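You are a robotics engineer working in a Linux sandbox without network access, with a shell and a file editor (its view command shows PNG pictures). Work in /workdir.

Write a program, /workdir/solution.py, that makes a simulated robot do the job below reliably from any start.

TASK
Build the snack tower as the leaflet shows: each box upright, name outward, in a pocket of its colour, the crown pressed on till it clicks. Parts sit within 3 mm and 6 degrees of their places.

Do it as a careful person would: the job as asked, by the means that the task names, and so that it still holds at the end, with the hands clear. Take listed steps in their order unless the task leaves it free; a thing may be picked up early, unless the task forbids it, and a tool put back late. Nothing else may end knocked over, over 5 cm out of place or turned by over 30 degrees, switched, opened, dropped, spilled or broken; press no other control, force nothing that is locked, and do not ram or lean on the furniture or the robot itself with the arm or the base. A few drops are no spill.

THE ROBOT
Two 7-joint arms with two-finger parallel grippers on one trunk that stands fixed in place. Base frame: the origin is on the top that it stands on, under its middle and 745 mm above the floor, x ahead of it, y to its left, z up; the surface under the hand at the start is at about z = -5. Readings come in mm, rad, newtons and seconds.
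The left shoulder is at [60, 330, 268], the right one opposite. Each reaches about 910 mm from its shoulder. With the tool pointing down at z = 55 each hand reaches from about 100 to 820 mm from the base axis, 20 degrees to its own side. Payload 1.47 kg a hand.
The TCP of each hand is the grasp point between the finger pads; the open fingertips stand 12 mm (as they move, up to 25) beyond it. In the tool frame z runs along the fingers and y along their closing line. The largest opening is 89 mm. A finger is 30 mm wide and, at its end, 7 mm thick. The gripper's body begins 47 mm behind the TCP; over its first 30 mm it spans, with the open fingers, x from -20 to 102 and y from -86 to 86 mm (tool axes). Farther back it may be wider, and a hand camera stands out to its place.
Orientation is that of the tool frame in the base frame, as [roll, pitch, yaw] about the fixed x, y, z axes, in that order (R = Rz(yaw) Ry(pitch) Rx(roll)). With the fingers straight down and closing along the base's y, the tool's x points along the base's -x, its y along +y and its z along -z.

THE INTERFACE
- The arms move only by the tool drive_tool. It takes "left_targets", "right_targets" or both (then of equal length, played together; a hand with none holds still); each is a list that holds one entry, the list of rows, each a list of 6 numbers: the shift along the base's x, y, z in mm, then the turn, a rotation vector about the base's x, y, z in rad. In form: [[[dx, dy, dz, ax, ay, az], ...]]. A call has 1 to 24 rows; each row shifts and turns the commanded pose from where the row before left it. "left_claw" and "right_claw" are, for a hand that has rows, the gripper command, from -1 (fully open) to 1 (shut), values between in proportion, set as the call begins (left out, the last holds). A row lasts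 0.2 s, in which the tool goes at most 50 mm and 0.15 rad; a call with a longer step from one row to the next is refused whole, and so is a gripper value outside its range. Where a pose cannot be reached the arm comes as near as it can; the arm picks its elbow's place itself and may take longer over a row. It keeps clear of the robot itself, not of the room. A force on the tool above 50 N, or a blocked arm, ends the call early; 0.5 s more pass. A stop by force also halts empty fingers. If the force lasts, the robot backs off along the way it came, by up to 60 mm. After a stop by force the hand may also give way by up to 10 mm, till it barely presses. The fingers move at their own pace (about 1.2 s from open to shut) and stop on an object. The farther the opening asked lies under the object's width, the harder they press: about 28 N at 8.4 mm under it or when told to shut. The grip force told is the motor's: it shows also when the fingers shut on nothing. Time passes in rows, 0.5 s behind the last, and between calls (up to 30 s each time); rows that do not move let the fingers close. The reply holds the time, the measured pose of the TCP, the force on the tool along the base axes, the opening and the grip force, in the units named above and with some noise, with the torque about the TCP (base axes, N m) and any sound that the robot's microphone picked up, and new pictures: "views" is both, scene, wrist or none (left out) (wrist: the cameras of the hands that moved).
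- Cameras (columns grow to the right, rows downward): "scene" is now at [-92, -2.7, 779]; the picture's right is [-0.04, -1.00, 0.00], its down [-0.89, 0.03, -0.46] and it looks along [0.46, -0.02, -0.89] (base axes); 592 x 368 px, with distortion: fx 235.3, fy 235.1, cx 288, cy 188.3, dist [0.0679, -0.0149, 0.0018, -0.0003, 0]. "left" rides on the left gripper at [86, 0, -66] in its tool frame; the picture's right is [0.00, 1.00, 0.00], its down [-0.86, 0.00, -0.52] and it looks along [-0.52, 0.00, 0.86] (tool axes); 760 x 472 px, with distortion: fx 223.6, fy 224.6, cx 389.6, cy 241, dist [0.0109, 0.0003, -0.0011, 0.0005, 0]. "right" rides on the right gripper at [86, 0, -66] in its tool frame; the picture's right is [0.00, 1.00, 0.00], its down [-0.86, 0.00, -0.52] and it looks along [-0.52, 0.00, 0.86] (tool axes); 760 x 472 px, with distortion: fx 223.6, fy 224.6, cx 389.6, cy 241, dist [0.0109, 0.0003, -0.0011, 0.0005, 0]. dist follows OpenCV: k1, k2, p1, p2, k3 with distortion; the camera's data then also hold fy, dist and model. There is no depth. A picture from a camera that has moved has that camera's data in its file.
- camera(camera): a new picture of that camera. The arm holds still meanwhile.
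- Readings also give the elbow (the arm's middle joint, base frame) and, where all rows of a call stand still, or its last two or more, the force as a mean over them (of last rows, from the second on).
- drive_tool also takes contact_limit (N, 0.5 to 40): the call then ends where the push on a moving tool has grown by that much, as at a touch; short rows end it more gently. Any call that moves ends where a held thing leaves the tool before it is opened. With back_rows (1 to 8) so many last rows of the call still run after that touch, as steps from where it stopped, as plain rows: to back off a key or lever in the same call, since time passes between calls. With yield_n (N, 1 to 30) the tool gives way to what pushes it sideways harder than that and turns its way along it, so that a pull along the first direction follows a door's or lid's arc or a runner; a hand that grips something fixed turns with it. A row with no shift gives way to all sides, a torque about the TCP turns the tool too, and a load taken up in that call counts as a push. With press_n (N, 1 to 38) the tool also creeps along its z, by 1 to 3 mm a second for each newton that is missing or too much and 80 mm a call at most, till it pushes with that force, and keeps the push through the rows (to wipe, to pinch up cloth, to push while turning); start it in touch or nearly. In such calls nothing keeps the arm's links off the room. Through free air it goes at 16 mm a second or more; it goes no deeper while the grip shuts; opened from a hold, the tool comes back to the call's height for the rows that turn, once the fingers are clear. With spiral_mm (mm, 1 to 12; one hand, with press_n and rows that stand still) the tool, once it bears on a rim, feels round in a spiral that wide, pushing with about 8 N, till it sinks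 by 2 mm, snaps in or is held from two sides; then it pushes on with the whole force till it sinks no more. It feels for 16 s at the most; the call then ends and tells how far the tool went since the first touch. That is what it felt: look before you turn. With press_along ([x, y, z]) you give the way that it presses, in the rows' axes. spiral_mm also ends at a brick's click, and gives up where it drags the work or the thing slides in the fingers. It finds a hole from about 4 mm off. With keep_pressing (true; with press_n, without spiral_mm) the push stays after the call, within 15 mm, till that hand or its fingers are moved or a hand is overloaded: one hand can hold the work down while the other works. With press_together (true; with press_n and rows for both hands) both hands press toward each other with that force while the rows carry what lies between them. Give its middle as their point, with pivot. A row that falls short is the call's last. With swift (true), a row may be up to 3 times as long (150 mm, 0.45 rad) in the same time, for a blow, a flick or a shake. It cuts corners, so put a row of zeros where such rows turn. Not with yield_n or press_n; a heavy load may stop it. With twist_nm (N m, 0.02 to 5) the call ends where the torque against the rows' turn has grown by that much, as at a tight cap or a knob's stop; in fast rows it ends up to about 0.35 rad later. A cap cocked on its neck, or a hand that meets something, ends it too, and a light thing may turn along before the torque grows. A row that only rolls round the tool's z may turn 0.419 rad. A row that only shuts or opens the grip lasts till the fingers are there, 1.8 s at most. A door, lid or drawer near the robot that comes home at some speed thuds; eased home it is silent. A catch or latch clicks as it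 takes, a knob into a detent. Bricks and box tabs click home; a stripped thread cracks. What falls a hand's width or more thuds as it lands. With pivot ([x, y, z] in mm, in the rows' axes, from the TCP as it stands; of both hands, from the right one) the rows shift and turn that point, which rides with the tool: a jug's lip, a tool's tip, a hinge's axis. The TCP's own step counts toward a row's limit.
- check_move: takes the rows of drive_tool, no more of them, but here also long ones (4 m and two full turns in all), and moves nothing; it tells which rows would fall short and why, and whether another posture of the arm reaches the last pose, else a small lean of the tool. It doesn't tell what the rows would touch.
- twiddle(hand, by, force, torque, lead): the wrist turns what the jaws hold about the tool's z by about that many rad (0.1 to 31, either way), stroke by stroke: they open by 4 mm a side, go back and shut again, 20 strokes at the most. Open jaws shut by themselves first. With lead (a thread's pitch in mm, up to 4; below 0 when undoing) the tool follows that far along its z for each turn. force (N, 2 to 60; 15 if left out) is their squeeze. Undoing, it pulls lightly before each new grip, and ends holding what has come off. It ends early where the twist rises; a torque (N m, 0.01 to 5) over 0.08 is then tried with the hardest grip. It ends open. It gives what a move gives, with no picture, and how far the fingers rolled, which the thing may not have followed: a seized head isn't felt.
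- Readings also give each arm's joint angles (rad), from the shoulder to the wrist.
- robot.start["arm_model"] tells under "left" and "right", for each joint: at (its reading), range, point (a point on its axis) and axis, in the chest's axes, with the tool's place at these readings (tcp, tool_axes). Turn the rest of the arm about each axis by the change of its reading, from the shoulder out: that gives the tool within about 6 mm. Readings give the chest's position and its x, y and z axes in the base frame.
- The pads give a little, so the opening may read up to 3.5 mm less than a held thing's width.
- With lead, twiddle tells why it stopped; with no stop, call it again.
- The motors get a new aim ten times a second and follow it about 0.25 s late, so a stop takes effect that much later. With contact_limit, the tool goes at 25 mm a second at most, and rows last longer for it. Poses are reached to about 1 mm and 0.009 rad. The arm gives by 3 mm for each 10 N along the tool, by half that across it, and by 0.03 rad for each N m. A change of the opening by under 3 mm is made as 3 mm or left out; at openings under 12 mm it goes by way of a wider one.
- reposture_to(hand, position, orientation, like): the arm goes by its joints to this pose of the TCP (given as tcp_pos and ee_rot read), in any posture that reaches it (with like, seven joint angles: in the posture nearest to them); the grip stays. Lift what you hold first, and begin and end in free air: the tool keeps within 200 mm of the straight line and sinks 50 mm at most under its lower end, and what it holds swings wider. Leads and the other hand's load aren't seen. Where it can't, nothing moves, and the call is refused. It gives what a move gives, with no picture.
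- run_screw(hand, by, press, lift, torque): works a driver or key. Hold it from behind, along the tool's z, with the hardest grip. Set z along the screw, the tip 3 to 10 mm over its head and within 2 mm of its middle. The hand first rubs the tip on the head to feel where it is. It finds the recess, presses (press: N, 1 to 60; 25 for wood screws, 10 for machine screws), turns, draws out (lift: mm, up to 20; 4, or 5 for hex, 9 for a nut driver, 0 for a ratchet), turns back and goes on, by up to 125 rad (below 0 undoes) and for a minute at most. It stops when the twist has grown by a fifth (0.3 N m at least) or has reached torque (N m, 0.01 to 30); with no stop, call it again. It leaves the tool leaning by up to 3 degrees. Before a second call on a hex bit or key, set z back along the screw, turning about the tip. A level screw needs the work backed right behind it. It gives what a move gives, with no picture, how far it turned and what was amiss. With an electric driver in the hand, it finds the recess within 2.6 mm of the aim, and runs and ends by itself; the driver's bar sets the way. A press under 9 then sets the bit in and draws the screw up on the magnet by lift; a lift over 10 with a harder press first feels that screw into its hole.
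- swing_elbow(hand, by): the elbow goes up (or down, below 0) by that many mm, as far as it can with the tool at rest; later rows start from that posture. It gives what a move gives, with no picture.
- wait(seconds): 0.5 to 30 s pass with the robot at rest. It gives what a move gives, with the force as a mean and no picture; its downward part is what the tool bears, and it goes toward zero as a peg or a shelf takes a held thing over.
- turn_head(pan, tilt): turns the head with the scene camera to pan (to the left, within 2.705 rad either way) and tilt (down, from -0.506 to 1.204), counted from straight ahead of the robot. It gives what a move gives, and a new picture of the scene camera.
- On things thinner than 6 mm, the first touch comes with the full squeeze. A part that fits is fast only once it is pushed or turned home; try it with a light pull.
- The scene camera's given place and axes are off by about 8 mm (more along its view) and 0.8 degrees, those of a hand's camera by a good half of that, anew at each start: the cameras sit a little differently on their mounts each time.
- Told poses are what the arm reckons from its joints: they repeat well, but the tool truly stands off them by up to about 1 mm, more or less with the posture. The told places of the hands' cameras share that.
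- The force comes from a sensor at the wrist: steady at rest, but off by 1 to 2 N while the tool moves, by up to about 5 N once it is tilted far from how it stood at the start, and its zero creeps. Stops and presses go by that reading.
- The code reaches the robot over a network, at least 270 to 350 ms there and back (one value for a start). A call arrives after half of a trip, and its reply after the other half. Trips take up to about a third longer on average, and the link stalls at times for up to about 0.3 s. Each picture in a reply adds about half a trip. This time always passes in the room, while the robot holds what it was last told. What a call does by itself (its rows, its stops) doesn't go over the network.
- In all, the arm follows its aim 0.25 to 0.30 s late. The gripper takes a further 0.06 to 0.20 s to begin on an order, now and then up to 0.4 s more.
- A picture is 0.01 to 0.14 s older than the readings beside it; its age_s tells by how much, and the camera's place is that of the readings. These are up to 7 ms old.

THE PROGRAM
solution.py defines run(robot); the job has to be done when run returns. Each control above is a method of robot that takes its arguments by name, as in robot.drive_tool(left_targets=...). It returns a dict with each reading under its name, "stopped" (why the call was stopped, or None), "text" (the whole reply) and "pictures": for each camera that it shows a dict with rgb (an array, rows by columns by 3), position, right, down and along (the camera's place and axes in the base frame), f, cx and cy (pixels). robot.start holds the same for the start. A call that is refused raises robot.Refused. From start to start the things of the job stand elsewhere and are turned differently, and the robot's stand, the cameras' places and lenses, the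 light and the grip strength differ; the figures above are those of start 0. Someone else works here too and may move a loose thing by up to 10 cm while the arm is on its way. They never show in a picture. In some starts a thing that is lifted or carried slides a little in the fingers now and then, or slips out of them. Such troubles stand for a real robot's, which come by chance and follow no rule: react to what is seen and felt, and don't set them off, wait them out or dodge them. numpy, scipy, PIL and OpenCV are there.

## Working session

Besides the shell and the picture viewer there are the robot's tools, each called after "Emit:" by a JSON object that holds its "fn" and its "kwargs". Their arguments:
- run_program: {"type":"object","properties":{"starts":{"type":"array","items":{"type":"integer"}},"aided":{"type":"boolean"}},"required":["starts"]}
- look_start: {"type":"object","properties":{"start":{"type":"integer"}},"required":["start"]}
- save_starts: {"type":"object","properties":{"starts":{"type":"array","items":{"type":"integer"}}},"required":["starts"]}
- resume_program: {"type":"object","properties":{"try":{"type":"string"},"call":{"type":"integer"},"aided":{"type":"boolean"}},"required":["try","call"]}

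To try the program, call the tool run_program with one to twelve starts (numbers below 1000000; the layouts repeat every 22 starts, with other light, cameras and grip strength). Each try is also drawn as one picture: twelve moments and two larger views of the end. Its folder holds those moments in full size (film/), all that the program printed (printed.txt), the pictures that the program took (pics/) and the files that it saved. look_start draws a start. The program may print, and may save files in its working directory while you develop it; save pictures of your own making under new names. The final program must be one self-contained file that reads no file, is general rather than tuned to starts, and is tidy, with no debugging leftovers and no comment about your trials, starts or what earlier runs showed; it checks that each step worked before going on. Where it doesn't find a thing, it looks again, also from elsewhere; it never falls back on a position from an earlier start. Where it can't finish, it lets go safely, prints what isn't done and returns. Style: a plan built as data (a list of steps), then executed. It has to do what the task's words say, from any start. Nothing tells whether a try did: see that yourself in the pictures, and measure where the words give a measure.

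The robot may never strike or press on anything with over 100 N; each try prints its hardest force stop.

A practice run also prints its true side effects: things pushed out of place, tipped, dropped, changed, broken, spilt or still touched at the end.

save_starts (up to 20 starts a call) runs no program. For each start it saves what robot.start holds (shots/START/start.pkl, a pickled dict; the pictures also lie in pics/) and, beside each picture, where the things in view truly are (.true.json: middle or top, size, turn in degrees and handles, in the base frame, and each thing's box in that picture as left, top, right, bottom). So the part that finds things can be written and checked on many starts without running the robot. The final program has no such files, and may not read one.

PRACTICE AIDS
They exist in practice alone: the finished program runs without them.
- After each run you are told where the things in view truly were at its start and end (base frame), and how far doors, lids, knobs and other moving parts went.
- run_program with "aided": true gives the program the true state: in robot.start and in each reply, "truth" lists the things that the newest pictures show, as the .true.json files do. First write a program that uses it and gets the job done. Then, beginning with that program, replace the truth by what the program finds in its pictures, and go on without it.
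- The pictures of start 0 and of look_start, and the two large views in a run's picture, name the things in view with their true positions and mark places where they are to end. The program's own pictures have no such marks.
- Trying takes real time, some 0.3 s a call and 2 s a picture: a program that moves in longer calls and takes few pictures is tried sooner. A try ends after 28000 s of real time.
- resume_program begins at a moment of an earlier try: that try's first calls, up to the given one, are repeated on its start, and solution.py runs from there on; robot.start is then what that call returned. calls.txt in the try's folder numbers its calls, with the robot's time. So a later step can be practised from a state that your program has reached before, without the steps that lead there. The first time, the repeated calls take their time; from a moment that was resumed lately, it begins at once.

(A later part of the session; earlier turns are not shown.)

```bash
cd /workdir && cat src/60_planner.py
```

```text
# ---------------------------------------------------------------- choosing grips and ways

HOVER = 115
PARKED = np.array([-2.4, 0.3, 1.6, 1.1, 0, 2.1, 0])
IDLE_BALLS = {side: robot_balls(other, PARKED) for side, other in zip(SIDES, SIDES[::-1])}
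Station = namedtuple("Station", "cost tool way opening joints")
Move = namedtuple("Move", "cost side grip source pick goal place")


class Space:
    """What a hand has to keep off: the table, the parts, the clutter and the robot's trunk."""

    def __init__(self, scene, but=()):
        self.table = scene.table
        self.trees = [cKDTree(scene.points(but)), TRUNK, scene.clutter]

    def room(self, balls):
        """The least distance of any of the balls from all that; the clutter is known only roughly."""
        centres, radii = balls[..., :3].reshape(-1, 3), balls[..., 3].ravel()
        parts, trunk, clutter = ((tree.query(centres, distance_upper_bound=radii.max() + 40)[0]
                                  - radii).min() for tree in self.trees)
        table = (centres[:, 2] - radii - self.table).min()
        return min(parts, trunk, max(clutter - 8, 0.4 * clutter), 3 * table + 3, 30)


def self_room(side, postures, hand, other_arm):
    """How near an arm, with these balls on its tool, comes to its own shoulder or the other arm."""
    tools, arm = arm_at(side, postures)
    hand = carried_balls(tools, hand)
    own = min(gap_between(np.r_[tip, links[-2:]], links[:3]) for tip, links in zip(hand, arm))
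    return min(own, gap_between(np.concatenate([hand, arm[:, 2:]], 1), other_arm) - 10)


def column_distance(points):
    return np.min([length((points - shoulder)[..., :2]) for shoulder in SHOULDERS.values()], 0)


def swept(balls, way):
    return balls + np.array([0, 7, 15, 25, 40, 60, 85, HOVER])[:, None, None] * np.r_[way, 0]


class Site:
    """A pose of a thing, and the stations from which a hand can take it or leave it there."""

    def __init__(self, planner, space, thing, pose, seat=None, grips=None):
        self.planner, self.space, self.thing, self.pose, self.seat = planner, space, thing, pose, seat
        self.grips = grips or thing.kind.grips
        self.tools = pose @ np.array([grip.tool for grip in self.grips])
        leans = np.arccos(-self.tools[:, 2, 2].clip(-1, 1)) / DEG
        free = np.hypot(column_distance(self.tools[:, :3, 3]), self.tools[:, 2, 3] - 78) - 101
        self.least_costs = np.where((leans < 80) & (free > 0),
                                    (leans / 22) ** 2 + (15 - free).clip(0), np.inf)
        self.entry, self.station = lru_cache(None)(self.entry), lru_cache(None)(self.station)

    def entry(self, index):
        """The room that the hand has in a grip, and the best way out for it."""
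        tool, shape = self.tools[index], self.thing.shape
        hand = carried_balls(tool, hand_balls(round(self.grips[index].width + 6)))
        load = carried_balls(self.pose, shape.beads)
        best, most = (0, Z), self.space.room(hand)
        upward_only = self.seat is not None or self.thing.name == "topper" or tool[2, 2] < -0.99
        for way in [Z] if upward_only else [Z, -tool[:3, 2]]:
            if most > best[0] + 1.5:
                path = swept(hand, way)
                own = carried_balls(inverse(self.pose), path.reshape(-1, 4))
                room = self.space.room(path)
                if (room > best[0] + 1.5 and (shape.tree.query(own[:, :3])[0] - own[:, 3]).min() > 1
                        and self.space.room(swept(load, way)) > min(self.space.room(load), 4) - 1.5):
                    best = room, way
        return best

    def station(self, side, index):
        """How the arm of one side comes to a grip, or None."""
        tool = self.tools[index]
        low = None if self.planner.has_failed(side, tool) else joints_for(side, tool)
        if low is None or not self.entry(index)[0]:
            return None
        room, way = self.entry(index)
        high = joints_for(side, frame(HOVER * way) @ tool, low)
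        if high is None or abs(high - low).max() > 1.2:
            return None
        postures = np.array([low, high])
        arm_room = min(self.space.room(arm_at(side, postures)[1][:, 3:]),
                       self_room(side, postures, hand_balls(60), IDLE_BALLS[side]))
        if arm_room < 5:
            return None
        slack = np.minimum(postures - JOINT_RANGE[0], JOINT_RANGE[1] - postures).min()
        cost = (self.least_costs[index] + max(40 / room - 2, 0) + 30 / arm_room - 1
                + 20 * max(0.25 - slack, 0) + 0.5 * (low[2] ** 2 + low[4] ** 2))
        return Station(cost, tool, way, min(self.grips[index].width + 6 + min(room, 16), 88), high)


class Planner:
    """Chooses which arm takes which part in which grip, and where it is set down on the way."""

    def __init__(self, scene):
        self.scene, self.failures = scene, []

    def has_failed(self, side, tool):
        return any(side == failed and is_near(tool, pose, 8, 8) for failed, pose in self.failures)

    def sites(self, thing, seats=(), grips=None):
        """The site where the thing is, and one for each of the seats."""
        space = Space(self.scene, [thing])
        return (Site(self, space, thing, thing.pose, None, grips),
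                [Site(self, space, thing, self.scene.seat_pose(seat), seat, grips) for seat in seats])

    @staticmethod
    def best_move(pairs, limit=np.inf, sides=SIDES):
        """The cheapest move under a limit between any pair of sites, or None."""
        options = [(bound, n, index) for n, (source, goal) in enumerate(pairs)
                   for index, bound in enumerate(source.least_costs + goal.least_costs
                                                 + [grip.cost for grip in source.grips])]
        best = None
        for bound, n, index in sorted(options):
            if bound >= limit:
                break
            source, goal = pairs[n]
            for side in sides:
                pick = source.station(side, index)
                place = pick and goal.station(side, index)
                cost = pick.cost + place.cost + source.grips[index].cost if place else np.inf
                if cost < limit:
                    best, limit = Move(cost, side, source.grips[index], source, pick, goal, place), cost - 0.5
        return best

    def free_sites(self, source, sides, near, rests=(np.eye(4),), shunned=()):
        """Sites on free parts of the table that the arms of these sides reach, near a point."""
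        scene, thing = self.scene, source.thing
        obstacles = np.r_[scene.points([thing]), scene.clutter.data, TRUNK.data]
        spots = scene.table_spots
        for side in sides:
            spots = spots[abs(length((spots - SHOULDERS[side])[:, :2]) - 420) < 220]
        for point in shunned:
            spots = spots[length(spots - point) > 170]
        size = max(length(carried(rest, thing.shape.points)[:, :2]).max() for rest in rests)
        rooms = cKDTree(obstacles[:, :2]).query(spots[:, :2])[0] - size
        order = np.argsort(0.06 * length(spots - near) - rooms.clip(max=60))
        spots = spots[order[rooms[order] > 8]]
        for _ in range(5):
            if len(spots):
                yield [Site(self, source.space, thing, frame(spots[0], turn(2, k * np.pi / 4)) @ rest,
                            None, source.grips) for rest in rests for k in range(8)]
                spots = spots[length(spots - spots[0]) > 80]

    def sides_for(self, sites):
        return [side for side in SIDES if self.best_move(list(zip(sites, sites)), sides=[side])]

    def relay(self, source, goals, limit):
        """The first of two moves that bring a thing to one of the goals by way of the table."""
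        takers, givers = self.sides_for([source]), self.sides_for(goals)
        if not takers or not givers:
            return None
        needed = {sides[0] for sides in (takers, givers) if len(sides) == 1}
        rests = source.thing.kind.rests[:1 if source.pose[2, 2] > -0.3 else 3]
        best = None
        for sites in self.free_sites(source, needed, goals[0].pose[:3, 3], rests):
            for site in sites:
                first = self.best_move([(source, site)], limit)
                second = first and self.best_move([(site, goal) for goal in goals], limit - first.cost)
                if second:
                    best, limit = first, first.cost + second.cost - 1
        return best

    def next_move(self, things, seats):
        """A move that brings one of the things to one of the seats, or nearer to that."""
        sites = [self.sites(thing, seats) for thing in things]
        move = self.best_move([(source, goal) for source, goals in sites for goal in goals])
        if move and move.cost < 30:
            return move
        for source, goals in sites:
            relay = self.relay(source, goals, move.cost - 8 if move else np.inf)
            if relay:
                return relay
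        return move or self.clearing(things[0].pose[:3, 3], things)

    def base_shift(self):
        """A short move that takes the base away from the arms' columns, or None."""
        base = self.scene.the("base")
        spots = base.pose[:3, 3] + lattice(np.arange(-45, 46, 3), np.arange(-45, 46, 3), [0])
        shifts = length(spots - base.pose[:3, 3])
        others = cKDTree(np.r_[self.scene.points([base]), self.scene.clutter.data, TRUNK.data][:, :2])
        gains = column_distance(spots).clip(max=222) - column_distance(base.pose[:3, 3]) - 0.3 * shifts
        gains[(shifts > 45) | (others.query(spots[:, :2])[0] < 103)] = 0
        if gains.max() < 6:
            return None
        source, _ = self.sites(base)
        goal = Site(self, source.space, base, frame(spots[gains.argmax()], base.pose[:3, :3]))
        return self.best_move([(source, goal)])

    def base_front(self):
        """The base's pose with that yellow pocket in front which faces the robot and is free."""
        poses = self.scene.the("base").pose @ spin(np.radians(QUARTERS))
        bows = carried(poses, -96 * Y)[:, 0]
        return poses[np.argmax(poses[:, 0, 1] + 0.1 * column_distance(bows).clip(max=195))]

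    def lookouts(self, point, heading, sides):
        """Arms and postures from which a camera looks down on a point, from about a heading."""
        space = Space(self.scene)
        sides = sorted(sides, key=lambda side: length(SHOULDERS[side] - point))
        for side, distance, aside in product(sides, (250, 320, 400), (0, 50, -50, 95, -95)):
            eye = point + distance * turn(2, heading) @ turn(1, 32 * DEG) @ Z
            tool = frame(eye, turn(2, heading + np.pi + aside * DEG) @ DOWN) @ frame((-86, 0, 66))
            joints = joints_for(side, tool)
            if (joints is not None and space.room(robot_balls(side, joints)[3:]) > 10
                    and self_room(side, joints[None], hand_balls(89), IDLE_BALLS[side]) > 25):
                yield side, joints

    def clearing(self, point, spared):
        """A move that takes the nearest loose part away from a point, or None."""
        loose_things = [thing for thing in self.scene.known(spared) if thing.parent is None
                        and thing.name not in ("base", "holder", "topper")]
        distances = {thing: length(carried(thing.pose, thing.shape.points) - point).min()
                     for thing in loose_things}
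        for thing in sorted(loose_things, key=distances.get):
            source, _ = self.sites(thing)
            for side in self.sides_for([source]) if distances[thing] < 130 else ():
                for sites in self.free_sites(source, [side], point, shunned=[point]):
                    move = self.best_move([(source, site) for site in sites])
                    if move:
                        return move
        return None


def find_route(space, side, start, goal, hand, obstacles):
    """Postures that lead from start to goal, by straight joint moves, clear of everything.

    hand: the balls that ride on the tool.  obstacles: the balls of the other arm.
    """
    def room(postures):
        tools, arm = arm_at(side, postures)
        return min(space.room(carried_balls(tools, hand)), space.room(arm[:, 3:]),
                   self_room(side, postures, hand, obstacles))

    def raised(posture, rise):
        return joints_for(side, frame(rise * Z) @ arm_at(side, posture)[0], posture)

    def is_clear(first, second):
        count = int(abs(second - first).max() / 0.05) + 2
        return room(np.linspace(first, second, count)) >= min(20, room(np.array([first, second])) - 3)

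    middle = (start + goal) / 2
    detours = [[]] + [[raised(posture, rise) for posture in postures] for rise in (60, 130, 220)
                      for postures in ([middle], [start], [goal], [start, goal], [start, middle, goal])]
    for _ in range(150):
        via = (start + CHANCE.uniform(size=7) * (goal - start) + CHANCE.normal(0, 0.3, 7))
        detours.append([via.clip(*JOINT_RANGE)])
    for detour in detours:
        if all(via is not None and room(via[None]) > min(20, room(np.array([start, goal])) - 1)
               for via in detour):
            stops = [start] + detour + [goal]
            if all(map(is_clear, stops, stops[1:])):
                return stops[1:]
    return None
```

```bash
cd /workdir && cat src/70_arms.py
```

```text
# ---------------------------------------------------------------- driving the robot

class Setback(Exception):
    """Something went wrong that another attempt may mend."""


class OutOfReach(Setback):
    """The robot cannot make a move that the planner took for possible."""


class Rig:
    """The robot with its latest readings."""

    def __init__(self, robot):
        self.robot, self.reply, self.clicked = robot, robot.start, False
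        self.arms = {side: Arm(self, side) for side in SIDES}

    def call(self, control, **arguments):
        try:
            reply = getattr(self.robot, control)(**arguments)
        except self.robot.Refused as refusal:
            raise OutOfReach(f"{control} was refused: {refusal}") from None
        if "left_tcp_pos" in reply:
            self.reply = reply
        self.clicked |= any(word in str(reply.get("heard")) for word in ("snap", "click"))
        return reply


class Arm:
    """One arm.  load: the thing in its hand, at the pose held in the tool's frame.
    way_out: the pose in free air from which the hand has come down.
    aim: the place that the TCP was last told to take."""

    def __init__(self, rig, side):
        self.rig, self.side, self.lens = rig, side, Lens()
        self.load = self.held = self.way_out = None
        self.aim = self.reading("tcp_pos")

    def reading(self, name):
        return np.array(self.rig.reply[f"{self.side}_{name}"], float)

    @property
    def tool(self):
        rotation = Rotation.from_euler("xyz", self.reading("ee_rot"))
        return frame(self.reading("tcp_pos"), rotation.as_matrix())

    @property
    def joints(self):
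        return self.reading("joint angles")

    @property
    def gap(self):
        return float(self.reading("finger_gap").clip(0, 89))

    @property
    def other(self):
        return self.rig.arms[SIDES[self.side == SIDES[0]]]

    def is_gripping(self):
        return self.gap > 1.5 and self.reading("grasp_force") > 3

    def act(self, control, aim, **arguments):
        """Makes a call that moves this arm; tells whether it was stopped on the way."""
        stopped = self.rig.call(control, **arguments)["stopped"]
        way, reached = unit(aim - self.aim), self.reading("tcp_pos")
        self.aim = self.aim + way * (way @ (reached - self.aim)) if stopped else aim
        if stopped and ("is now the measured" in stopped or length(self.aim - reached) > 5):
            self.aim = reached
        if self.load and not self.is_gripping():
            thing, self.load = self.load, None
            thing.pose, thing.last_place = None, (self.tool @ self.held)[:3, 3]
            raise Setback(f"the {thing.name} slipped out of the hand")
        return bool(stopped)

    def drive(self, rows, **options):
        for first in range(0, len(rows), 24):
            part = np.array(rows[first:first + 24], float)
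            options[f"{self.side}_targets"] = [part.tolist()]
            if self.act("drive_tool", self.aim + part[:, :3].sum(0), **options):
                return True
        return False

    def rows_to(self, pose, pace):
        twist = twist_between(frame(self.aim, self.tool[:3, :3]), pose)
        count = int(max(length(twist[:3]) / pace, length(twist[3:]) / 0.1)) + 1
        return [twist / count] * count

    def check_reach(self, pose):
        rows = {f"{self.side}_targets": [np.array(self.rows_to(pose, 30)[:24]).tolist()]}
        verdict = self.rig.call("check_move", **rows)["text"]
        if "would fall short" in verdict:
            raise OutOfReach(verdict)

    def glide(self, pose, pace=30):
        """Moves straight to a pose through free air, so many mm in a row."""
        if self.drive(self.rows_to(pose, pace)) or apart(self.tool, pose)[0] > 6:
            self.aim = self.reading("tcp_pos")
            raise OutOfReach(f"the {self.side} hand did not get where it was sent")

    def feel(self, pose, pace, limit=5):
        """Moves slowly to a pose; tells whether it ended at a touch."""
        return self.drive(self.rows_to(pose, pace), contact_limit=limit)

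    def withdraw(self):
        pose, self.way_out = self.way_out, None
        if pose is not None:
            try:
                self.drive(self.rows_to(pose, 20))
            except Setback:
                self.drive(self.rows_to(pose, 20))
                raise

    def go(self, joints):
        """Moves straight in its joints, in stages if the tool would swing wide."""
        change = abs(joints - self.joints).max()
        tools = arm_at(self.side, np.linspace(self.joints, joints, 21))[0]
        track = tools[:, :3, 3]
        if change < 0.02:
            return
        if (length(track - np.linspace(track[0], track[-1], 21)).max() < 150
                and track[:, 2].min() > track[[0, -1], 2].min() - 35):
            angles = Rotation.from_matrix(tools[-1, :3, :3]).as_euler("xyz")
            try:
                stopped = self.act("reposture_to", track[-1], hand=self.side, like=joints.tolist(),
                                   position=track[-1].tolist(), orientation=angles.tolist())
            except OutOfReach:
                if change < 0.5:
                    self.check_reach(tools[-1])
                    return self.glide(tools[-1])
            else:
                if stopped:
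                    raise OutOfReach(f"the {self.side} arm was stopped on its way")
                return
        self.go((self.joints + joints) / 2)
        if abs(joints - self.joints).max() > 0.8 * change:
            raise OutOfReach(f"the {self.side} arm does not take the posture asked")
        self.go(joints)

    def set_gap(self, gap):
        claw = float(np.clip(1 - gap / 44.5, -1, 1))
        self.drive([np.zeros(6)], **{f"{self.side}_claw": claw})

    def look(self):
        self.drive([np.zeros(6)], views="wrist")
        balls = np.r_[TRUNK_BALLS, arm_at(self.side, self.joints)[1][:8],
                      robot_balls(self.other.side, self.other.joints)]
        return View(self.rig.reply["pictures"][self.side], self.lens, self.tool, self.gap, balls)
```

```bash
cd /workdir && cat src/80_builder.py
```

```text
# ---------------------------------------------------------------- doing the job

SURVEY = [("left", 400, 330, 180), ("left", 330, 130, -140), ("left", 430, 40, -70),
          ("left", 400, 200, 25), ("right", 270, -610, 150), ("right", 450, -330, 180),
          ("right", 330, -130, 140), ("right", 450, -480, 20)]
ATTEMPTS = 12
NUDGES = [(0, 0), (0, 0), (0, 1.3), (0, -1.3), (1.3, 0), (-1.3, 0), (1.5, 1.5), (-1.5, -1.5),
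          (1.5, -1.5), (-1.5, 1.5), (0, 2.7), (0, -2.7), (2.7, 0), (-2.7, 0)]


class Builder:
    """Carries out the steps of the plan."""

    def __init__(self, robot):
        self.rig, self.scene = Rig(robot), Scene()
        self.planner = Planner(self.scene)
        self.done, self.surveys, self.origin = [], 0, None

    # Moving about and looking

    def travel(self, arm, joints):
        """Takes an arm to a posture through free air, with the other arm out of the way."""
        if joints is not PARKED:
            self.park(arm.other)
        arm.withdraw()
        hand = hand_balls(round(arm.gap))
        if arm.load:
            hand = np.r_[hand, carried_balls(arm.held, arm.load.shape.beads)]
        route = find_route(Space(self.scene, [arm.load]), arm.side, arm.joints, joints, hand,
                           robot_balls(arm.other.side, arm.other.joints))
        if route is None:
            raise OutOfReach(f"there is no clear way for the {arm.side} arm")
        for posture in route:
            arm.go(posture)

    def park(self, arm):
        if abs(arm.joints - PARKED).max() > 0.2:
            self.travel(arm, PARKED)

    def view_from(self, side, joints):
        arm = self.rig.arms[side]
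        self.travel(arm, joints)
        if arm.gap < 88:
            arm.set_gap(89)
        return arm.look()

    def survey_views(self, paired):
        """Views of the whole table, each time from other angles."""
        views, aside = [], (0, 25, -25)[self.surveys % 3]
        self.surveys += 1
        for side, x, y, heading in SURVEY:
            tool = frame((x, y, 320), turn(2, (heading + aside) * DEG) @ DOWN)
            joints = joints_for(side, tool)
            if joints is not None and Space(self.scene).room(robot_balls(side, joints)[3:]) > 10:
                with suppress(OutOfReach):
                    pair = [self.view_from(side, joints)]
                    if paired:
                        self.rig.arms[side].glide(tool @ frame(40 * Y))
                        pair.append(self.rig.arms[side].look())
                    views += pair
        return views

    def views_around(self, point, sides=SIDES):
        """Near views of a point from up to three sides."""
        views = []
        for heading in CHANCE.uniform(0, 2 * np.pi) + 2 * np.pi * spread(3, 1):
            for side, joints in self.planner.lookouts(point, heading, sides):
                with suppress(OutOfReach):
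                    views.append(self.view_from(side, joints))
                    break
        return views

    def view_tower(self, part):
        """Finds the tower anew in views from all sides of one of its parts."""
        views = self.views_around(part.pose[:3, 3] + 30 * Z)
        self.scene.tower_in_doubt = not views or not self.scene.find_tower(views)
        if self.scene.tower_in_doubt:
            raise Setback("the tower is not to be seen")
        return views

    def find(self, thing):
        """Looks for a thing around where it was last seen, then all over the table."""
        scene, thing.pose = self.scene, None
        if thing.last_place is not None:
            point = np.r_[thing.last_place[:2], scene.table]
            scene.search(thing, self.views_around(point), scene.spots(point))
        if thing.pose is None:
            scene.search(thing, self.survey_views(False), scene.spots())
        if thing.pose is None:
            raise Setback(f"the {thing.name} is nowhere to be seen")

    # Handling the parts

    @contextmanager
    def visit(self, arm, station):
        """Brings the arm over a station; one that proves out of reach is not planned again."""
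        try:
            self.travel(arm, station.joints)
            arm.check_reach(station.tool)
            arm.way_out = arm.tool
            yield
        except OutOfReach:
            self.planner.failures.append((arm.side, station.tool))
            raise

    def arm_for(self, move):
        if move is None:
            self.planner.failures.clear()
            raise Setback("no hand can get at the part")
        return self.rig.arms[move.side]

    def approach(self, arm, move):
        """Looks at the thing twice on the way down to it; returns the tool's pose in the grip."""
        scene, thing, station = self.scene, move.source.thing, move.pick
        for distance in (35, 0):
            view = arm.look()
            if thing.seat:
                self.check_site(thing.seat, view)
            found = thing.seat or scene.track(thing, [view], facing=True)
            if not found:
                scene.forget(thing)
            if scene.review(view, [thing]) or not found:
                raise Setback("a part is no longer where it was")
            tool = thing.pose @ move.grip.tool
            if not is_near(tool, station.tool, 6, 10):
                raise Setback(f"the {thing.name} stands otherwise than it did")
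            if distance:
                arm.glide(frame(distance * station.way) @ tool)
        return tool

    def take(self, arm, move):
        """Closes the hand on a thing."""
        thing, grip, station = move.source.thing, move.grip, move.pick
        arm.set_gap(station.opening)
        with self.visit(arm, station):
            tool = self.approach(arm, move)
            if arm.feel(tool, 5) and not is_near(arm.tool, tool, 3, 3):
                raise OutOfReach(f"the hand met something beside the {thing.name}")
            arm.way_out = frame(HOVER * station.way) @ tool
            arm.set_gap(grip.width - thing.kind.squeeze)
            if not arm.is_gripping() or abs(arm.gap - grip.width) > 5:
                arm.set_gap(station.opening)
                self.scene.forget(thing)
                raise OutOfReach(f"the hand missed the {thing.name}")
        offset = (inverse(arm.tool) @ tool)[:3, 3] * (1, 0, 1)
        arm.load, arm.held, self.origin = thing, frame(offset) @ inverse(grip.tool), thing.pose
        thing.parent, thing.seat, self.rig.clicked = None, None, False

    def sight(self, arm, site):
        """Sees how the load sits in the hand; returns the tool's pose that puts it at the site."""
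        scene, thing, view = self.scene, arm.load, arm.look()
        held = scene.track_in_hand(thing, view, arm.held)
        arm.held = arm.held if held is None else held
        if site.seat is None:
            return site.pose @ inverse(arm.held)
        if held is None:
            raise OutOfReach(f"the {thing.name} has shifted in the hand")
        self.check_site(site.seat, view)
        return scene.seat_pose(site.seat) @ inverse(arm.held)

    def check_site(self, seat, view):
        under = self.scene.the(seat.step.sighted_by)
        if not self.scene.track(under, [view], loose(1, 1, 1)):
            self.scene.tower_in_doubt = True
            raise OutOfReach(f"the {under.name} is no longer where it was")

    def sink(self, arm, tool):
        """Lowers the load from just above its seat; tells whether it went all the way in.

        A hoop that catches is not felt, but it is seen to swivel in the fingers.
        """
        thing, home = arm.load, tool[2, 3] + 5.5
        caught = arm.feel(frame((thing.kind.sinks - 5) * Z) @ tool, 1.2, 3)
        if "hoop" in thing.name and not caught:
            arm.feel(frame((thing.kind.sinks - 14) * Z) @ tool, 2, 3)
            held = self.scene.track_in_hand(thing, arm.look(), arm.held)
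            caught = held is None or apart(held, arm.held)[1] > 3 * DEG
        if not caught:
            arm.feel(frame(-4 * Z) @ tool, 2, 4)
        if thing.name in ("drum", "tier") and arm.tool[2, 3] > home:
            arm.drive([np.zeros(6)] * 3, press_n=8, spiral_mm=4, press_along=[0, 0, -1])
            arm.aim = arm.tool[:3, 3]
        return arm.tool[2, 3] < home

    def lower(self, arm, site, station):
        """Lowers the load until it rests; if it misses its seat, tries again a little to each side."""
        thing = arm.load
        above = frame(((thing.kind.sinks if site.seat or thing.name == "topper" else 2) + 6) * Z)
        tool = self.sight(arm, site)
        if not is_near(tool, station.tool, 15, 20):
            raise Setback(f"the {thing.name} has shifted in the hand")
        arm.feel(above @ tool, 5)
        for nudge in NUDGES:
            tool = frame(site.pose[:3, :2] @ nudge) @ self.sight(arm, site)
            if not is_near(frame(arm.aim, arm.tool[:3, :3]), above @ tool, 0.3, 0.5):
                arm.glide(frame(np.r_[tool[:2, 3], arm.aim[2]], tool[:3, :3]))
            if site.seat is None:
                arm.feel(frame(-4 * Z) @ tool, 2, 4)
            if site.seat is None or self.sink(arm, tool):
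                return
            arm.glide(above @ tool)
        raise OutOfReach(f"the {thing.name} does not go down")

    def let_go(self, arm, site, station):
        """Opens the hand, draws it back and checks that the thing stands at the site."""
        scene, thing, arm.load = self.scene, arm.load, None
        scene.move(thing, arm.tool @ arm.held)
        arm.way_out = frame(arm.aim + HOVER * station.way, arm.tool[:3, :3])
        arm.set_gap(station.opening)
        arm.withdraw()
        view = arm.look()
        if site.seat:
            self.check_site(site.seat, view)
        scene.move(thing, scene.seat_pose(site.seat) if site.seat else site.pose)
        is_hidden = site.seat and "hoop" in thing.name
        if not (is_hidden or self.rig.clicked or scene.track(thing, [view])):
            scene.forget(thing)
            raise Setback(f"the {thing.name} did not stay where it was put")
        if site.seat:
            scene.settle(thing, site.seat)

    def put(self, arm, site, station):
        with self.visit(arm, station):
            self.lower(arm, site, station)
        self.let_go(arm, site, station)

    def carry(self, move):
        arm = self.arm_for(move)
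        self.take(arm, move)
        self.put(arm, move.goal, move.place)

    def slide(self, move, lift):
        """Moves a thing a short way, lifting it by so many mm only."""
        arm = self.arm_for(move)
        self.take(arm, move)
        tool = frame(arm.aim + lift * Z, arm.tool[:3, :3])
        arm.glide(tool)
        arm.feel(move.goal.pose @ inverse(move.source.pose) @ tool, 5)
        arm.feel(frame(-(lift + 3) * Z) @ arm.tool, 2, 8)
        self.let_go(arm, move.goal, move.place)

    def set_aside(self, arm):
        """Puts the load back where it came from, or else on a free spot."""
        thing, grips = arm.load, [Grip(inverse(arm.held), arm.gap + 2, 0)]
        self.scene.move(thing, self.origin)
        origin, _ = self.planner.sites(thing, grips=grips)
        others = self.planner.free_sites(origin, [arm.side], self.origin[:3, 3], thing.kind.rests)
        for site in chain([origin], *others):
            if np.isfinite(site.least_costs[0]) and site.station(arm.side, 0):
                return self.put(arm, site, site.station(arm.side, 0))
        raise Setback(f"there is no place to put the {thing.name} down")

    def empty_hands(self):
        for arm in self.rig.arms.values():
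            arm.withdraw()
            if arm.load:
                self.set_aside(arm)

    def recover(self):
        """Empties the hands, finds what is missing and puts back what has left its seat."""
        self.empty_hands()
        if self.scene.tower_in_doubt:
            self.view_tower(self.scene.the("base"))
        for thing in self.scene.things:
            if thing.pose is None or not (thing.faced or thing.seat or thing.name == "base"):
                self.find(thing)
        for step in self.done:
            if step.action == "fit":
                self.fit(step)

    # The actions of the plan

    def survey(self, step):
        """Finds the parts and the clutter, and calibrates the cameras on the base."""
        scene, views = self.scene, self.survey_views(True)
        if not scene.read_survey(views):
            raise Setback(f"there is no base to be seen on the {step.part}")
        for side in SIDES[::-1]:
            views += self.views_around(scene.the("base").pose[:3, 3], [side])
        scene.refine(views)

    def stand(self, step):
        """Slides the base clear of the robot if need be, and chooses its front."""
        move = self.planner.base_shift()
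        if move:
            self.slide(move, 6)
        self.scene.move(self.scene.the(step.part), self.planner.base_front())

    def fit(self, step):
        """Brings all parts of a kind into their seats."""
        for _ in range(ATTEMPTS):
            things = [thing for thing in self.scene.named(step.part) if thing.seat is None]
            if not things:
                return
            move = self.planner.next_move(things, self.scene.free_seats(step))
            if move is None:
                self.scene.forget(things[0])
            self.carry(move)
        raise Setback(f"the {step.part} does not come to sit right")

    def inspect(self, step):
        """Checks that a part, and those fitted to it, are in their seats."""
        part = self.scene.the(step.part)
        for thing in self.scene.check_seats(part, self.view_tower(part)):
            raise Setback(f"a {thing.name} is out of its seat")

    def centre(self, step):
        """Shifts a part that has play in its seat until it sits in the middle."""
        thing = self.scene.the(step.part)
        for distance, degrees in ((1.8, 3.5), (2, 4), (2.3, 5), (2.7, 5.5)):
            self.inspect(step)
            source, (goal,) = self.planner.sites(thing, [thing.seat])
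            if is_near(frame(thing.pose[:3, 3] * (1, 1, 0) + goal.pose[2, 3] * Z, thing.pose[:3, :3]),
                       goal.pose, distance, degrees):
                return
            self.slide(self.planner.best_move([(source, goal)]), 2.5)
        raise Setback(f"the {thing.name} does not stay in the middle")

    def press(self, step):
        """Presses on the part with shut fingers until it clicks."""
        thing = self.scene.the(step.part)
        top = thing.shape.points[:, 2].max()
        site, _ = self.planner.sites(thing, grips=grips_at(top * Z, ALL_ROUND, 0, depth=-4, most=0))
        if not self.rig.clicked:
            move = self.planner.best_move([(site, site)])
            arm = self.arm_for(move)
            arm.set_gap(0)
            with self.visit(arm, move.pick):
                arm.feel(frame(-8 * Z) @ self.approach(arm, move), 5)
                rest = arm.reading("ft_force")[2]
                for _ in range(14):
                    if self.rig.clicked or arm.reading("ft_force")[2] - rest > 38:
                        break
                    arm.drive([np.r_[-1.3 * Z, 0, 0, 0]])
                arm.withdraw()
        if not self.rig.clicked:
            self.scene.tower_in_doubt = True
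            raise Setback(f"the {thing.name} did not click")

    def do(self, step):
        """Carries out a step, mending setbacks; tells whether that worked."""
        for _ in range(ATTEMPTS):
            try:
                if self.done:
                    self.recover()
                getattr(self, step.action)(step)
                self.done.append(step)
                return True
            except Setback as setback:
                print(f"{step.action} {step.part}: {setback}")
        return False

    def retire(self):
        """Sets down whatever is still held and takes the hands away."""
        for _ in range(3):
            with suppress(Setback):
                self.empty_hands()
        for arm in self.rig.arms.values():
            with suppress(Setback):
                if arm.load:
                    arm.load, arm.way_out = None, arm.tool
                    arm.feel(frame((self.scene.table + 30 - arm.aim[2]) * Z) @ arm.tool, 5, 3)
                    arm.set_gap(arm.gap + 14)
                self.park(arm)


def run(robot):
    builder = Builder(robot)
    try:
        for step in PLAN:
            if not builder.do(step):
                break
    finally:
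        builder.retire()
    undone = [f"{step.action} {step.part}" for step in PLAN[len(builder.done):]]
    print("Not done: " + ", ".join(undone) if undone else "The tower is built.")
```

```bash
cd /workdir && cat src/50_scene.py src/48_stereo.py
```

```text
# ---------------------------------------------------------------- what stands where

class Thing:
    """A part: where it is (None: not known), and the part and seat that it has been fitted to."""

    def __init__(self, kind):
        self.kind, self.name, self.shape = kind, kind.name, kind.shape
        self.pose = self.last_place = self.parent = self.seat = None
        self.faced = False


class Finding(namedtuple("Finding", "pose quality support weight count")):
    """A fitted pose: how well the colours of so many pixels and so many edge points bear it out."""

    @property
    def merit(self):
        return 0.6 * min(self.quality, 1.3) + self.support

    @property
    def is_credible(self):
        return self.support > 0.45 and (self.merit > 0.8 or self.weight < 80)


class Scene:
    """What the program knows of the table."""

    def __init__(self):
        self.table, self.tower_in_doubt = 0.0, False
        self.things = [Thing(kind) for kind in KINDS.values() for _ in range(kind.count)]
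        self.clutter = cKDTree(lattice(np.arange(150, 900, 30), np.arange(-900, 900, 30), [200]))
        self.table_spots = np.zeros((0, 3))

    def named(self, name):
        return [thing for thing in self.things if thing.name == name]

    def the(self, name):
        return self.named(name)[0]

    def known(self, but=()):
        return [thing for thing in self.things if thing.pose is not None and thing not in but]

    def bodies(self, but=()):
        return [(thing.shape, thing.pose, 1.0) for thing in self.known(but)]

    def points(self, but=()):
        return np.concatenate([np.zeros((0, 3))] + [carried(thing.pose, thing.shape.points)
                                                    for thing in self.known(but)])

    def move(self, thing, pose):
        """Notes a new pose; what has been fitted to the thing goes along."""
        for other in self.known():
            if other.parent is thing:
                self.move(other, pose @ inverse(thing.pose) @ other.pose)
        thing.pose, thing.last_place = pose, pose[:3, 3]

    def forget(self, thing):
        """Notes that a thing is not where it was; the tower is later sought as a whole."""
        if thing.name == "base" or any(other.parent is thing for other in self.things):
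            self.tower_in_doubt = True
        else:
            thing.pose = thing.parent = thing.seat = None

    def family(self, thing):
        """The thing and all that has been fitted to it."""
        return [thing] + [part for other in self.things if other.parent is thing
                          for part in self.family(other)]

    def unit_of(self, thing):
        """The thing and the parts that sit directly on it, which are sighted together."""
        return [thing] + [other for other in self.things if other.parent is thing]

    def outline(self, thing):
        parts = self.unit_of(thing)
        return Assembly(parts) if parts[1:] else thing.shape

    def unexplained(self, views, but=()):
        """The views with their labels, less the pixels that the known things account for."""
        pictures = [(view, view.labels.copy()) for view in views]
        for view, labels in pictures:
            for thing in self.known(but):
                view.blank(labels, thing.shape, thing.pose)
        return pictures

    def shown_match(self, thing, pictures, pose):
        """How well the colours match on those patches of the thing that nothing hides."""
        shape, bodies = self.outline(thing), self.bodies(self.unit_of(thing))
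        alone = shape is thing.shape
        if not (alone and thing.name in ("base", "tier")):
            bodies.append((shape, pose, -1.0))
        match = colour_match(pictures, thinned(shape.patches, 500 if alone else 3000), pose,
                             bodies=bodies)
        return match._replace(quality=match.quality / (thing.kind.usual_quality if alone else 0.8))

    def judge(self, thing, pictures, pose, freedom):
        """Fits the thing near a pose; a merit above 1 means that it is there."""
        views = [view for view, _ in pictures]
        fit = fit_edges(views, self.outline(thing), pose, freedom, self.bodies(self.unit_of(thing)))
        match = self.shown_match(thing, pictures, fit.pose)
        support = fit.support / thing.kind.usual_support if fit.count > 14 else 0.7 * (match.quality > 0.4)
        return Finding(fit.pose, match.quality, support, match.weight, fit.count)

    def track(self, thing, views, freedom=None, facing=False):
        """Fits the thing anew near its known pose; False if the views show that it is not there."""
        pictures = [(view, view.labels) for view in views]
        freedom = thing.kind.play if freedom is None else freedom
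        finding = self.judge(thing, pictures, thing.pose, freedom)
        if finding.count < 20 and (finding.weight < 60 or thing.seat and finding.quality > -0.2):
            return True
        if finding.merit < 1.1 and finding.support < 0.9:
            pose = fit_colours(self.unexplained(views, self.family(thing)), self.outline(thing),
                               thing.pose, 3 * freedom)
            other = self.judge(thing, pictures, pose, freedom)
            if other.merit > finding.merit + 0.15 and other.support > finding.support and other.count > 14:
                finding = other
        if finding.is_credible:
            self.move(thing, self.face(thing, pictures, finding.pose) if facing else finding.pose)
        return finding.is_credible

    def track_in_hand(self, thing, view, held):
        """The thing's pose in the tool's frame, or None.

        The grip narrows the small hoop and the boxes, so only a clear shift of these counts;
        of a box, only the edges from finger to finger are used.
        """
        self.move(thing, view.tool @ held)
        if thing.name == "small hoop" and view.gap > 20:
            thing.shape = thing.shape.narrowed(view.gap / 40.4)
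        if not thing.kind.swivel:
            thing.shape = thing.shape.edges_along(held[1, :3])
        found = self.track(thing, [view], play_in_hand(view.tool, thing.pose, thing.kind.swivel))
        thing.shape, seen = thing.kind.shape, inverse(view.tool) @ thing.pose
        if not found:
            return None
        return held if is_near(held, seen, *thing.kind.blur) else seen

    def review(self, view, but):
        """Forgets the loose things under the camera that are gone; tells whether there are any."""
        gone = []
        for thing in self.known(but):
            if thing.parent is None and unit(view.eye[:3, 3] - thing.pose[:3, 3])[2] > 0.72:
                match = self.shown_match(thing, [(view, view.labels)], thing.pose)
                if match.weight > 250 and match.quality < 0.3 and not self.track(thing, [view]):
                    gone.append(thing)
        for thing in gone:
            self.forget(thing)
        return bool(gone)

    def settle(self, thing, seat):
        """Notes whether the thing, as last seen, is in the seat."""
        seated = is_near(thing.pose, self.seat_pose(seat), 5, 10)
        thing.parent, thing.seat = (self.the(seat.step.on), seat) if seated else (None, None)

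    def find_tower(self, views):
        """Finds the base, with all that is on it, near where it was."""
        base = self.the("base")
        if self.track(base, views, loose(2, 2, 1)):
            return True
        skin, whole, was = Shape(), Assembly(self.family(base)), base.pose
        points = carried(was, whole.patches[:, :3] + unit(whole.patches[:, 3:6]))
        bodies = self.bodies([base])
        skin.patches = whole.patches[np.any([view.shows(points, bodies) for view in views], 0)]
        pictures = self.unexplained(views, self.family(base))
        for guess in colour_guesses(pictures, skin, np.eye(4), self.spots(was[:3, 3]), 3):
            poses = guess @ spin(np.radians(QUARTERS))
            gains = colour_match(pictures, skin.patches, poses).gain
            self.move(base, poses[np.argmax(gains * (1 + 0.01 * poses[:, :, 0] @ was[:, 0]))])
            if self.track(base, views, loose(3, 4)):
                return True
        self.move(base, was)
        return False

    def check_seats(self, under, views):
        """Looks at a part and those fitted to it; returns the ones that are out of their seats."""
        parts = [thing for thing in self.family(self.the("base")) if thing.seat
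                 and (under in (thing, thing.parent) or thing is under.parent and thing.name == "tier")]
        for thing in parts:
            seat, is_bare = thing.seat, not self.family(thing)[1:]
            if is_bare:
                self.move(thing, self.seat_pose(seat))
            if not self.track(thing, views, loose(1.7, 3, 1.5, 0.7), len(thing.kind.twins) == 2):
                self.forget(thing)
            elif is_bare:
                self.settle(thing, seat)
        return [thing for thing in parts if thing.seat is None]

    def face(self, thing, pictures, pose):
        """Chooses among the poses that share one outline; notes whether the choice was clear."""
        poses = pose @ thing.kind.twins
        gains = colour_match(pictures, thing.kind.telling_patches, poses,
                             bodies=self.bodies([thing])).gain
        clear = len(gains) == 1 or gains.max() - max(np.median(gains), 0) > 20
        if thing.faced and not clear:
            return pose
        thing.faced = clear
        return poses[gains.argmax()]

    def seek(self, thing, pictures, spots, rests, count, freedom):
        """Findings of the thing, resting in one of these ways at one of the spots; best first."""
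        findings = []
        for rest in rests:
            for pose in colour_guesses(pictures, thing.shape, rest, spots, count):
                first = self.judge(thing, pictures, pose, freedom)
                if first.merit > 0.6 and first.weight > 25:
                    tries = [nudged(first.pose, np.r_[0, 0, 0, angle * first.pose[:3, 2]])
                             for angle in thing.kind.vague_turns]
                    first = max([first] + [self.judge(thing, pictures, other, loose(2, 5))
                                           for other in tries], key=lambda each: each.merit)
                    thing.faced = False
                    pose = self.face(thing, pictures, first.pose)
                    findings.append(self.judge(thing, pictures, pose, freedom / 2))
        return sorted(findings, key=lambda finding: -finding.merit)

    def detect(self, name, views, spots, rests=(np.eye(4),), freedom=loose(2, 3)):
        """Looks for the unknown things of a kind, resting in one of these ways at the spots."""
        missing = [thing for thing in self.named(name) if thing.pose is None]
        while missing:
            pictures = self.unexplained(views)
            findings = self.seek(missing[0], pictures, spots, rests, len(missing) + 3, freedom)
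            taken = []
            for finding in findings:
                if missing and finding.merit * min(1, finding.weight / 60) > 1.1 and all(
                        apart(finding.pose, pose)[0] > 25 for pose in taken):
                    thing = missing.pop()
                    thing.faced = False
                    self.move(thing, self.face(thing, pictures, finding.pose))
                    taken.append(finding.pose)
            if not taken:
                break

    def free_seats(self, step):
        taken = [thing.seat for thing in self.things]
        return [Seat(step, turned) for turned in step.turns if Seat(step, turned) not in taken]

    def find_in_seats(self, thing, views):
        pictures = [(view, view.labels) for view in views]
        tower = [part.name for part in self.family(self.the("base"))]
        for step in PLAN:
            for seat in self.free_seats(step) if step.part == thing.name and step.on in tower else ():
                finding = self.judge(thing, pictures, self.seat_pose(seat), loose(1.5, 3, 1.5))
                if finding.merit > 1.1 and finding.weight > 60 and finding.quality > 0.3:
                    self.move(thing, self.face(thing, pictures, finding.pose))
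                    return self.settle(thing, seat)

    def search(self, thing, views, spots):
        """Looks for a lost thing in its seats, then standing and lying at any of the spots."""
        self.find_in_seats(thing, views)
        if thing.pose is None and thing.name == "topper":
            holder = self.the("holder")
            if holder.pose is not None and not self.track(holder, views):
                self.forget(holder)
            self.detect("holder", views, spots)
            self.find_topper(views)
        else:
            self.detect(thing.name, views, spots)
        if thing.pose is None and thing.kind.rests[1:]:
            self.detect(thing.name, views, spots, thing.kind.rests[1:])

    def calibrate(self, views):
        """Learns the cameras' mounts and the table's height from the base and the tier."""
        things = [thing for thing in self.known() if thing.name in ("base", "tier")]
        lenses = list(dict.fromkeys(view.lens for view in views))
        for doubt in (6, 3, 1):
            sightings = [sighting_of(view, index, thing.shape, thing.pose, loose(doubt, doubt, doubt),
                                     self.bodies([thing]), 0.5)
                         for view in views for index, thing in enumerate(things)]
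            for lens in lenses if doubt < 6 else ():
                view = finger_view([view for view in views if view.lens is lens])
                sightings.append(sighting_of(view, None, fingertip_shape(), view.tool,
                                             loose(1, 0, 2 * doubt), [], 0.1))
            poses = adjust(list(filter(None, sightings)), lenses, [thing.pose for thing in things])
            for thing, pose in zip(things, poses):
                self.move(thing, pose)
                self.table = pose[2, 3]

    def refine(self, views):
        """Calibrates with all the views and fits the parts on the table anew."""
        self.calibrate(views)
        self.forget(self.the("topper"))
        for thing in self.known():
            self.move(thing, frame((self.table - thing.pose[2, 3]) * Z) @ thing.pose)
            self.track(thing, views, facing=True)
        self.find_topper(views)

    def read_survey(self, views):
        """Finds the parts and the clutter in pairs of views; False if even the base is missing."""
        for lens in {view.lens for view in views}:
            lens.balance([view for view in views if view.lens is lens])
        base, pictures = self.the("base"), self.unexplained(views[::2])
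        pose = max(colour_guesses(pictures, base.shape, np.eye(4), self.spots(), 4),
                   key=lambda pose: colour_match(pictures, base.shape.patches, pose).gain)
        self.move(base, pose)
        self.calibrate(views)
        base.pose = None
        for name in KINDS:
            if name != "topper":
                self.detect(name, views[::2], self.spots())
            if base.pose is None:
                return False
            if name == "tier":
                self.calibrate(views)
        self.refine(views)
        points = survey_points(views, self.table)
        robot = np.concatenate([view.balls for view in views[::2]])
        for centre in np.unique(robot, axis=0):
            points = points[length(points - centre[:3]) > centre[3] + 25]
        ours = cKDTree(np.r_[self.points(), TRUNK.data])
        self.clutter = cKDTree(solid_clutter(points[ours.query(points)[0] > 25], self.table))
        self.map_table()
        return True

    def map_table(self):
        """Notes the spots that are surely on the table: those between the parts and the arms."""
        hull = Delaunay(np.r_[self.points()[::20], list(SHOULDERS.values())][:, :2])
        spots = self.spots()
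        self.table_spots = spots[hull.find_simplex(spots[:, :2]) >= 0]

    def seat_pose(self, seat):
        step, degrees = seat
        front = self.the(step.facing).pose[:3, 0]
        heading = np.arctan2(front[1], front[0]) + degrees * DEG
        return (frame(self.the(step.on).pose[:3, 3], turn(2, heading))
                @ frame((0, -step.radius, step.height)))

    def spots(self, near=None):
        spots = lattice(np.arange(-100, 850, 12), np.arange(-850, 750, 12), [self.table])
        return spots if near is None else spots[length((spots - near)[:, :2]) < 220]

    def find_topper(self, views):
        """Looks for the topper in its holder."""
        topper, holder = self.the("topper"), self.the("holder")
        if holder.pose is not None:
            pictures = self.unexplained(views, [topper])
            poses = holder.pose @ frame(12 * Z, turn(2, np.arange(0, 360, 10) * DEG))
            gains = colour_match(pictures, topper.shape.patches, poses).gain
            finding = max((self.judge(topper, pictures, pose, loose(0.5, 5, 0, 2))
                           for pose in poses[np.argsort(-gains)[:4]]), key=lambda each: each.merit)
            if finding.merit > 1:
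                topper.faced = False
                self.move(topper, self.face(topper, pictures, finding.pose))


def stereo_points(first, second):
    """Points on the well textured surfaces that two views side by side both show."""
    way = second.eye[:3, 3] - first.eye[:3, 3]
    if length(way) < 20:
        return np.zeros((0, 3))
    down = unit(np.cross(first.eye[:3, 2], way))
    axes = np.array([unit(way), down, np.cross(unit(way), down)])
    (width, height), focal, margin = first.size, first.focal[0], 96
    pixels = lattice(np.arange(height), np.arange(-margin, width))[:, ::-1] - first.centre
    rays = (np.c_[pixels / focal, np.ones(len(pixels))] @ axes).reshape(height, -1, 3)
    images, seen = [], []
    for view in (first, second):
        source = view.project(view.eye[:3, 3] + rays)[0].astype(np.float32)
        images.append(cv2.remap(cv2.GaussianBlur(view.rgb, (0, 0), 0.7), source, None, cv2.INTER_LINEAR))
        seen.append(cv2.remap(view.labels, source, None, cv2.INTER_NEAREST) != UNSEEN)
    matcher = cv2.StereoSGBM_create(0, margin, 5, P1=400, P2=1600, disp12MaxDiff=1,
                                    uniquenessRatio=20, speckleWindowSize=40, speckleRange=1)
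    disparity = matcher.compute(*images) / 16
    texture = abs(cv2.Sobel(images[0], cv2.CV_32F, 1, 0)).max(2)
    good = (disparity > 9) & seen[0] & (texture > 60)
    return first.eye[:3, 3] + rays[good] * (focal * length(way) / disparity[good])[:, None]


def survey_points(views, table):
    """Points on all that stands about: raised ones that two pairs of views agree on, and
    flat ones where the table is covered by something coloured."""
    clouds = [stereo_points(*pair) for pair in zip(views[::2], views[1::2])]
    clouds = [gridded(cloud[cloud[:, 2] > table + 35], 4) for cloud in clouds]
    raised = np.concatenate(clouds)
    raised = raised[sum(cKDTree(cloud).query(raised)[0] < 10 for cloud in clouds) >= 2]
    flat = lattice(np.arange(-100, 800, 8), np.arange(-800, 800, 8), [table + 10])
    labels = np.array([view.read(view.labels, flat) for view in views])
    coloured = (~np.isin(labels, (UNSEEN, PALE, GLARE))).sum(0)
    return np.r_[raised, flat[coloured > 0.7 * (labels != UNSEEN).sum(0) + 0.5]]


def solid_clutter(points, table):
    """The points that lie in large patches, drawn out into posts somewhat taller than they."""
    points = points[cKDTree(points).query(points, [6])[0][:, 0] < 14]
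    cells = tuple((points[:, :2] / 14 + 100).astype(int).clip(0, 199).T)
    covered = np.zeros((200, 200), np.uint8)
    covered[cells] = 1
    _, patches, sizes, _ = cv2.connectedComponentsWithStats(covered)
    points = points[sizes[patches[cells], cv2.CC_STAT_AREA] > 22]
    posts = [np.c_[points[:, :2], table + share * (points[:, 2] - table)]
             for share in np.linspace(0.05, 1.25, 25)]
    return gridded(np.concatenate(posts), 10)
```

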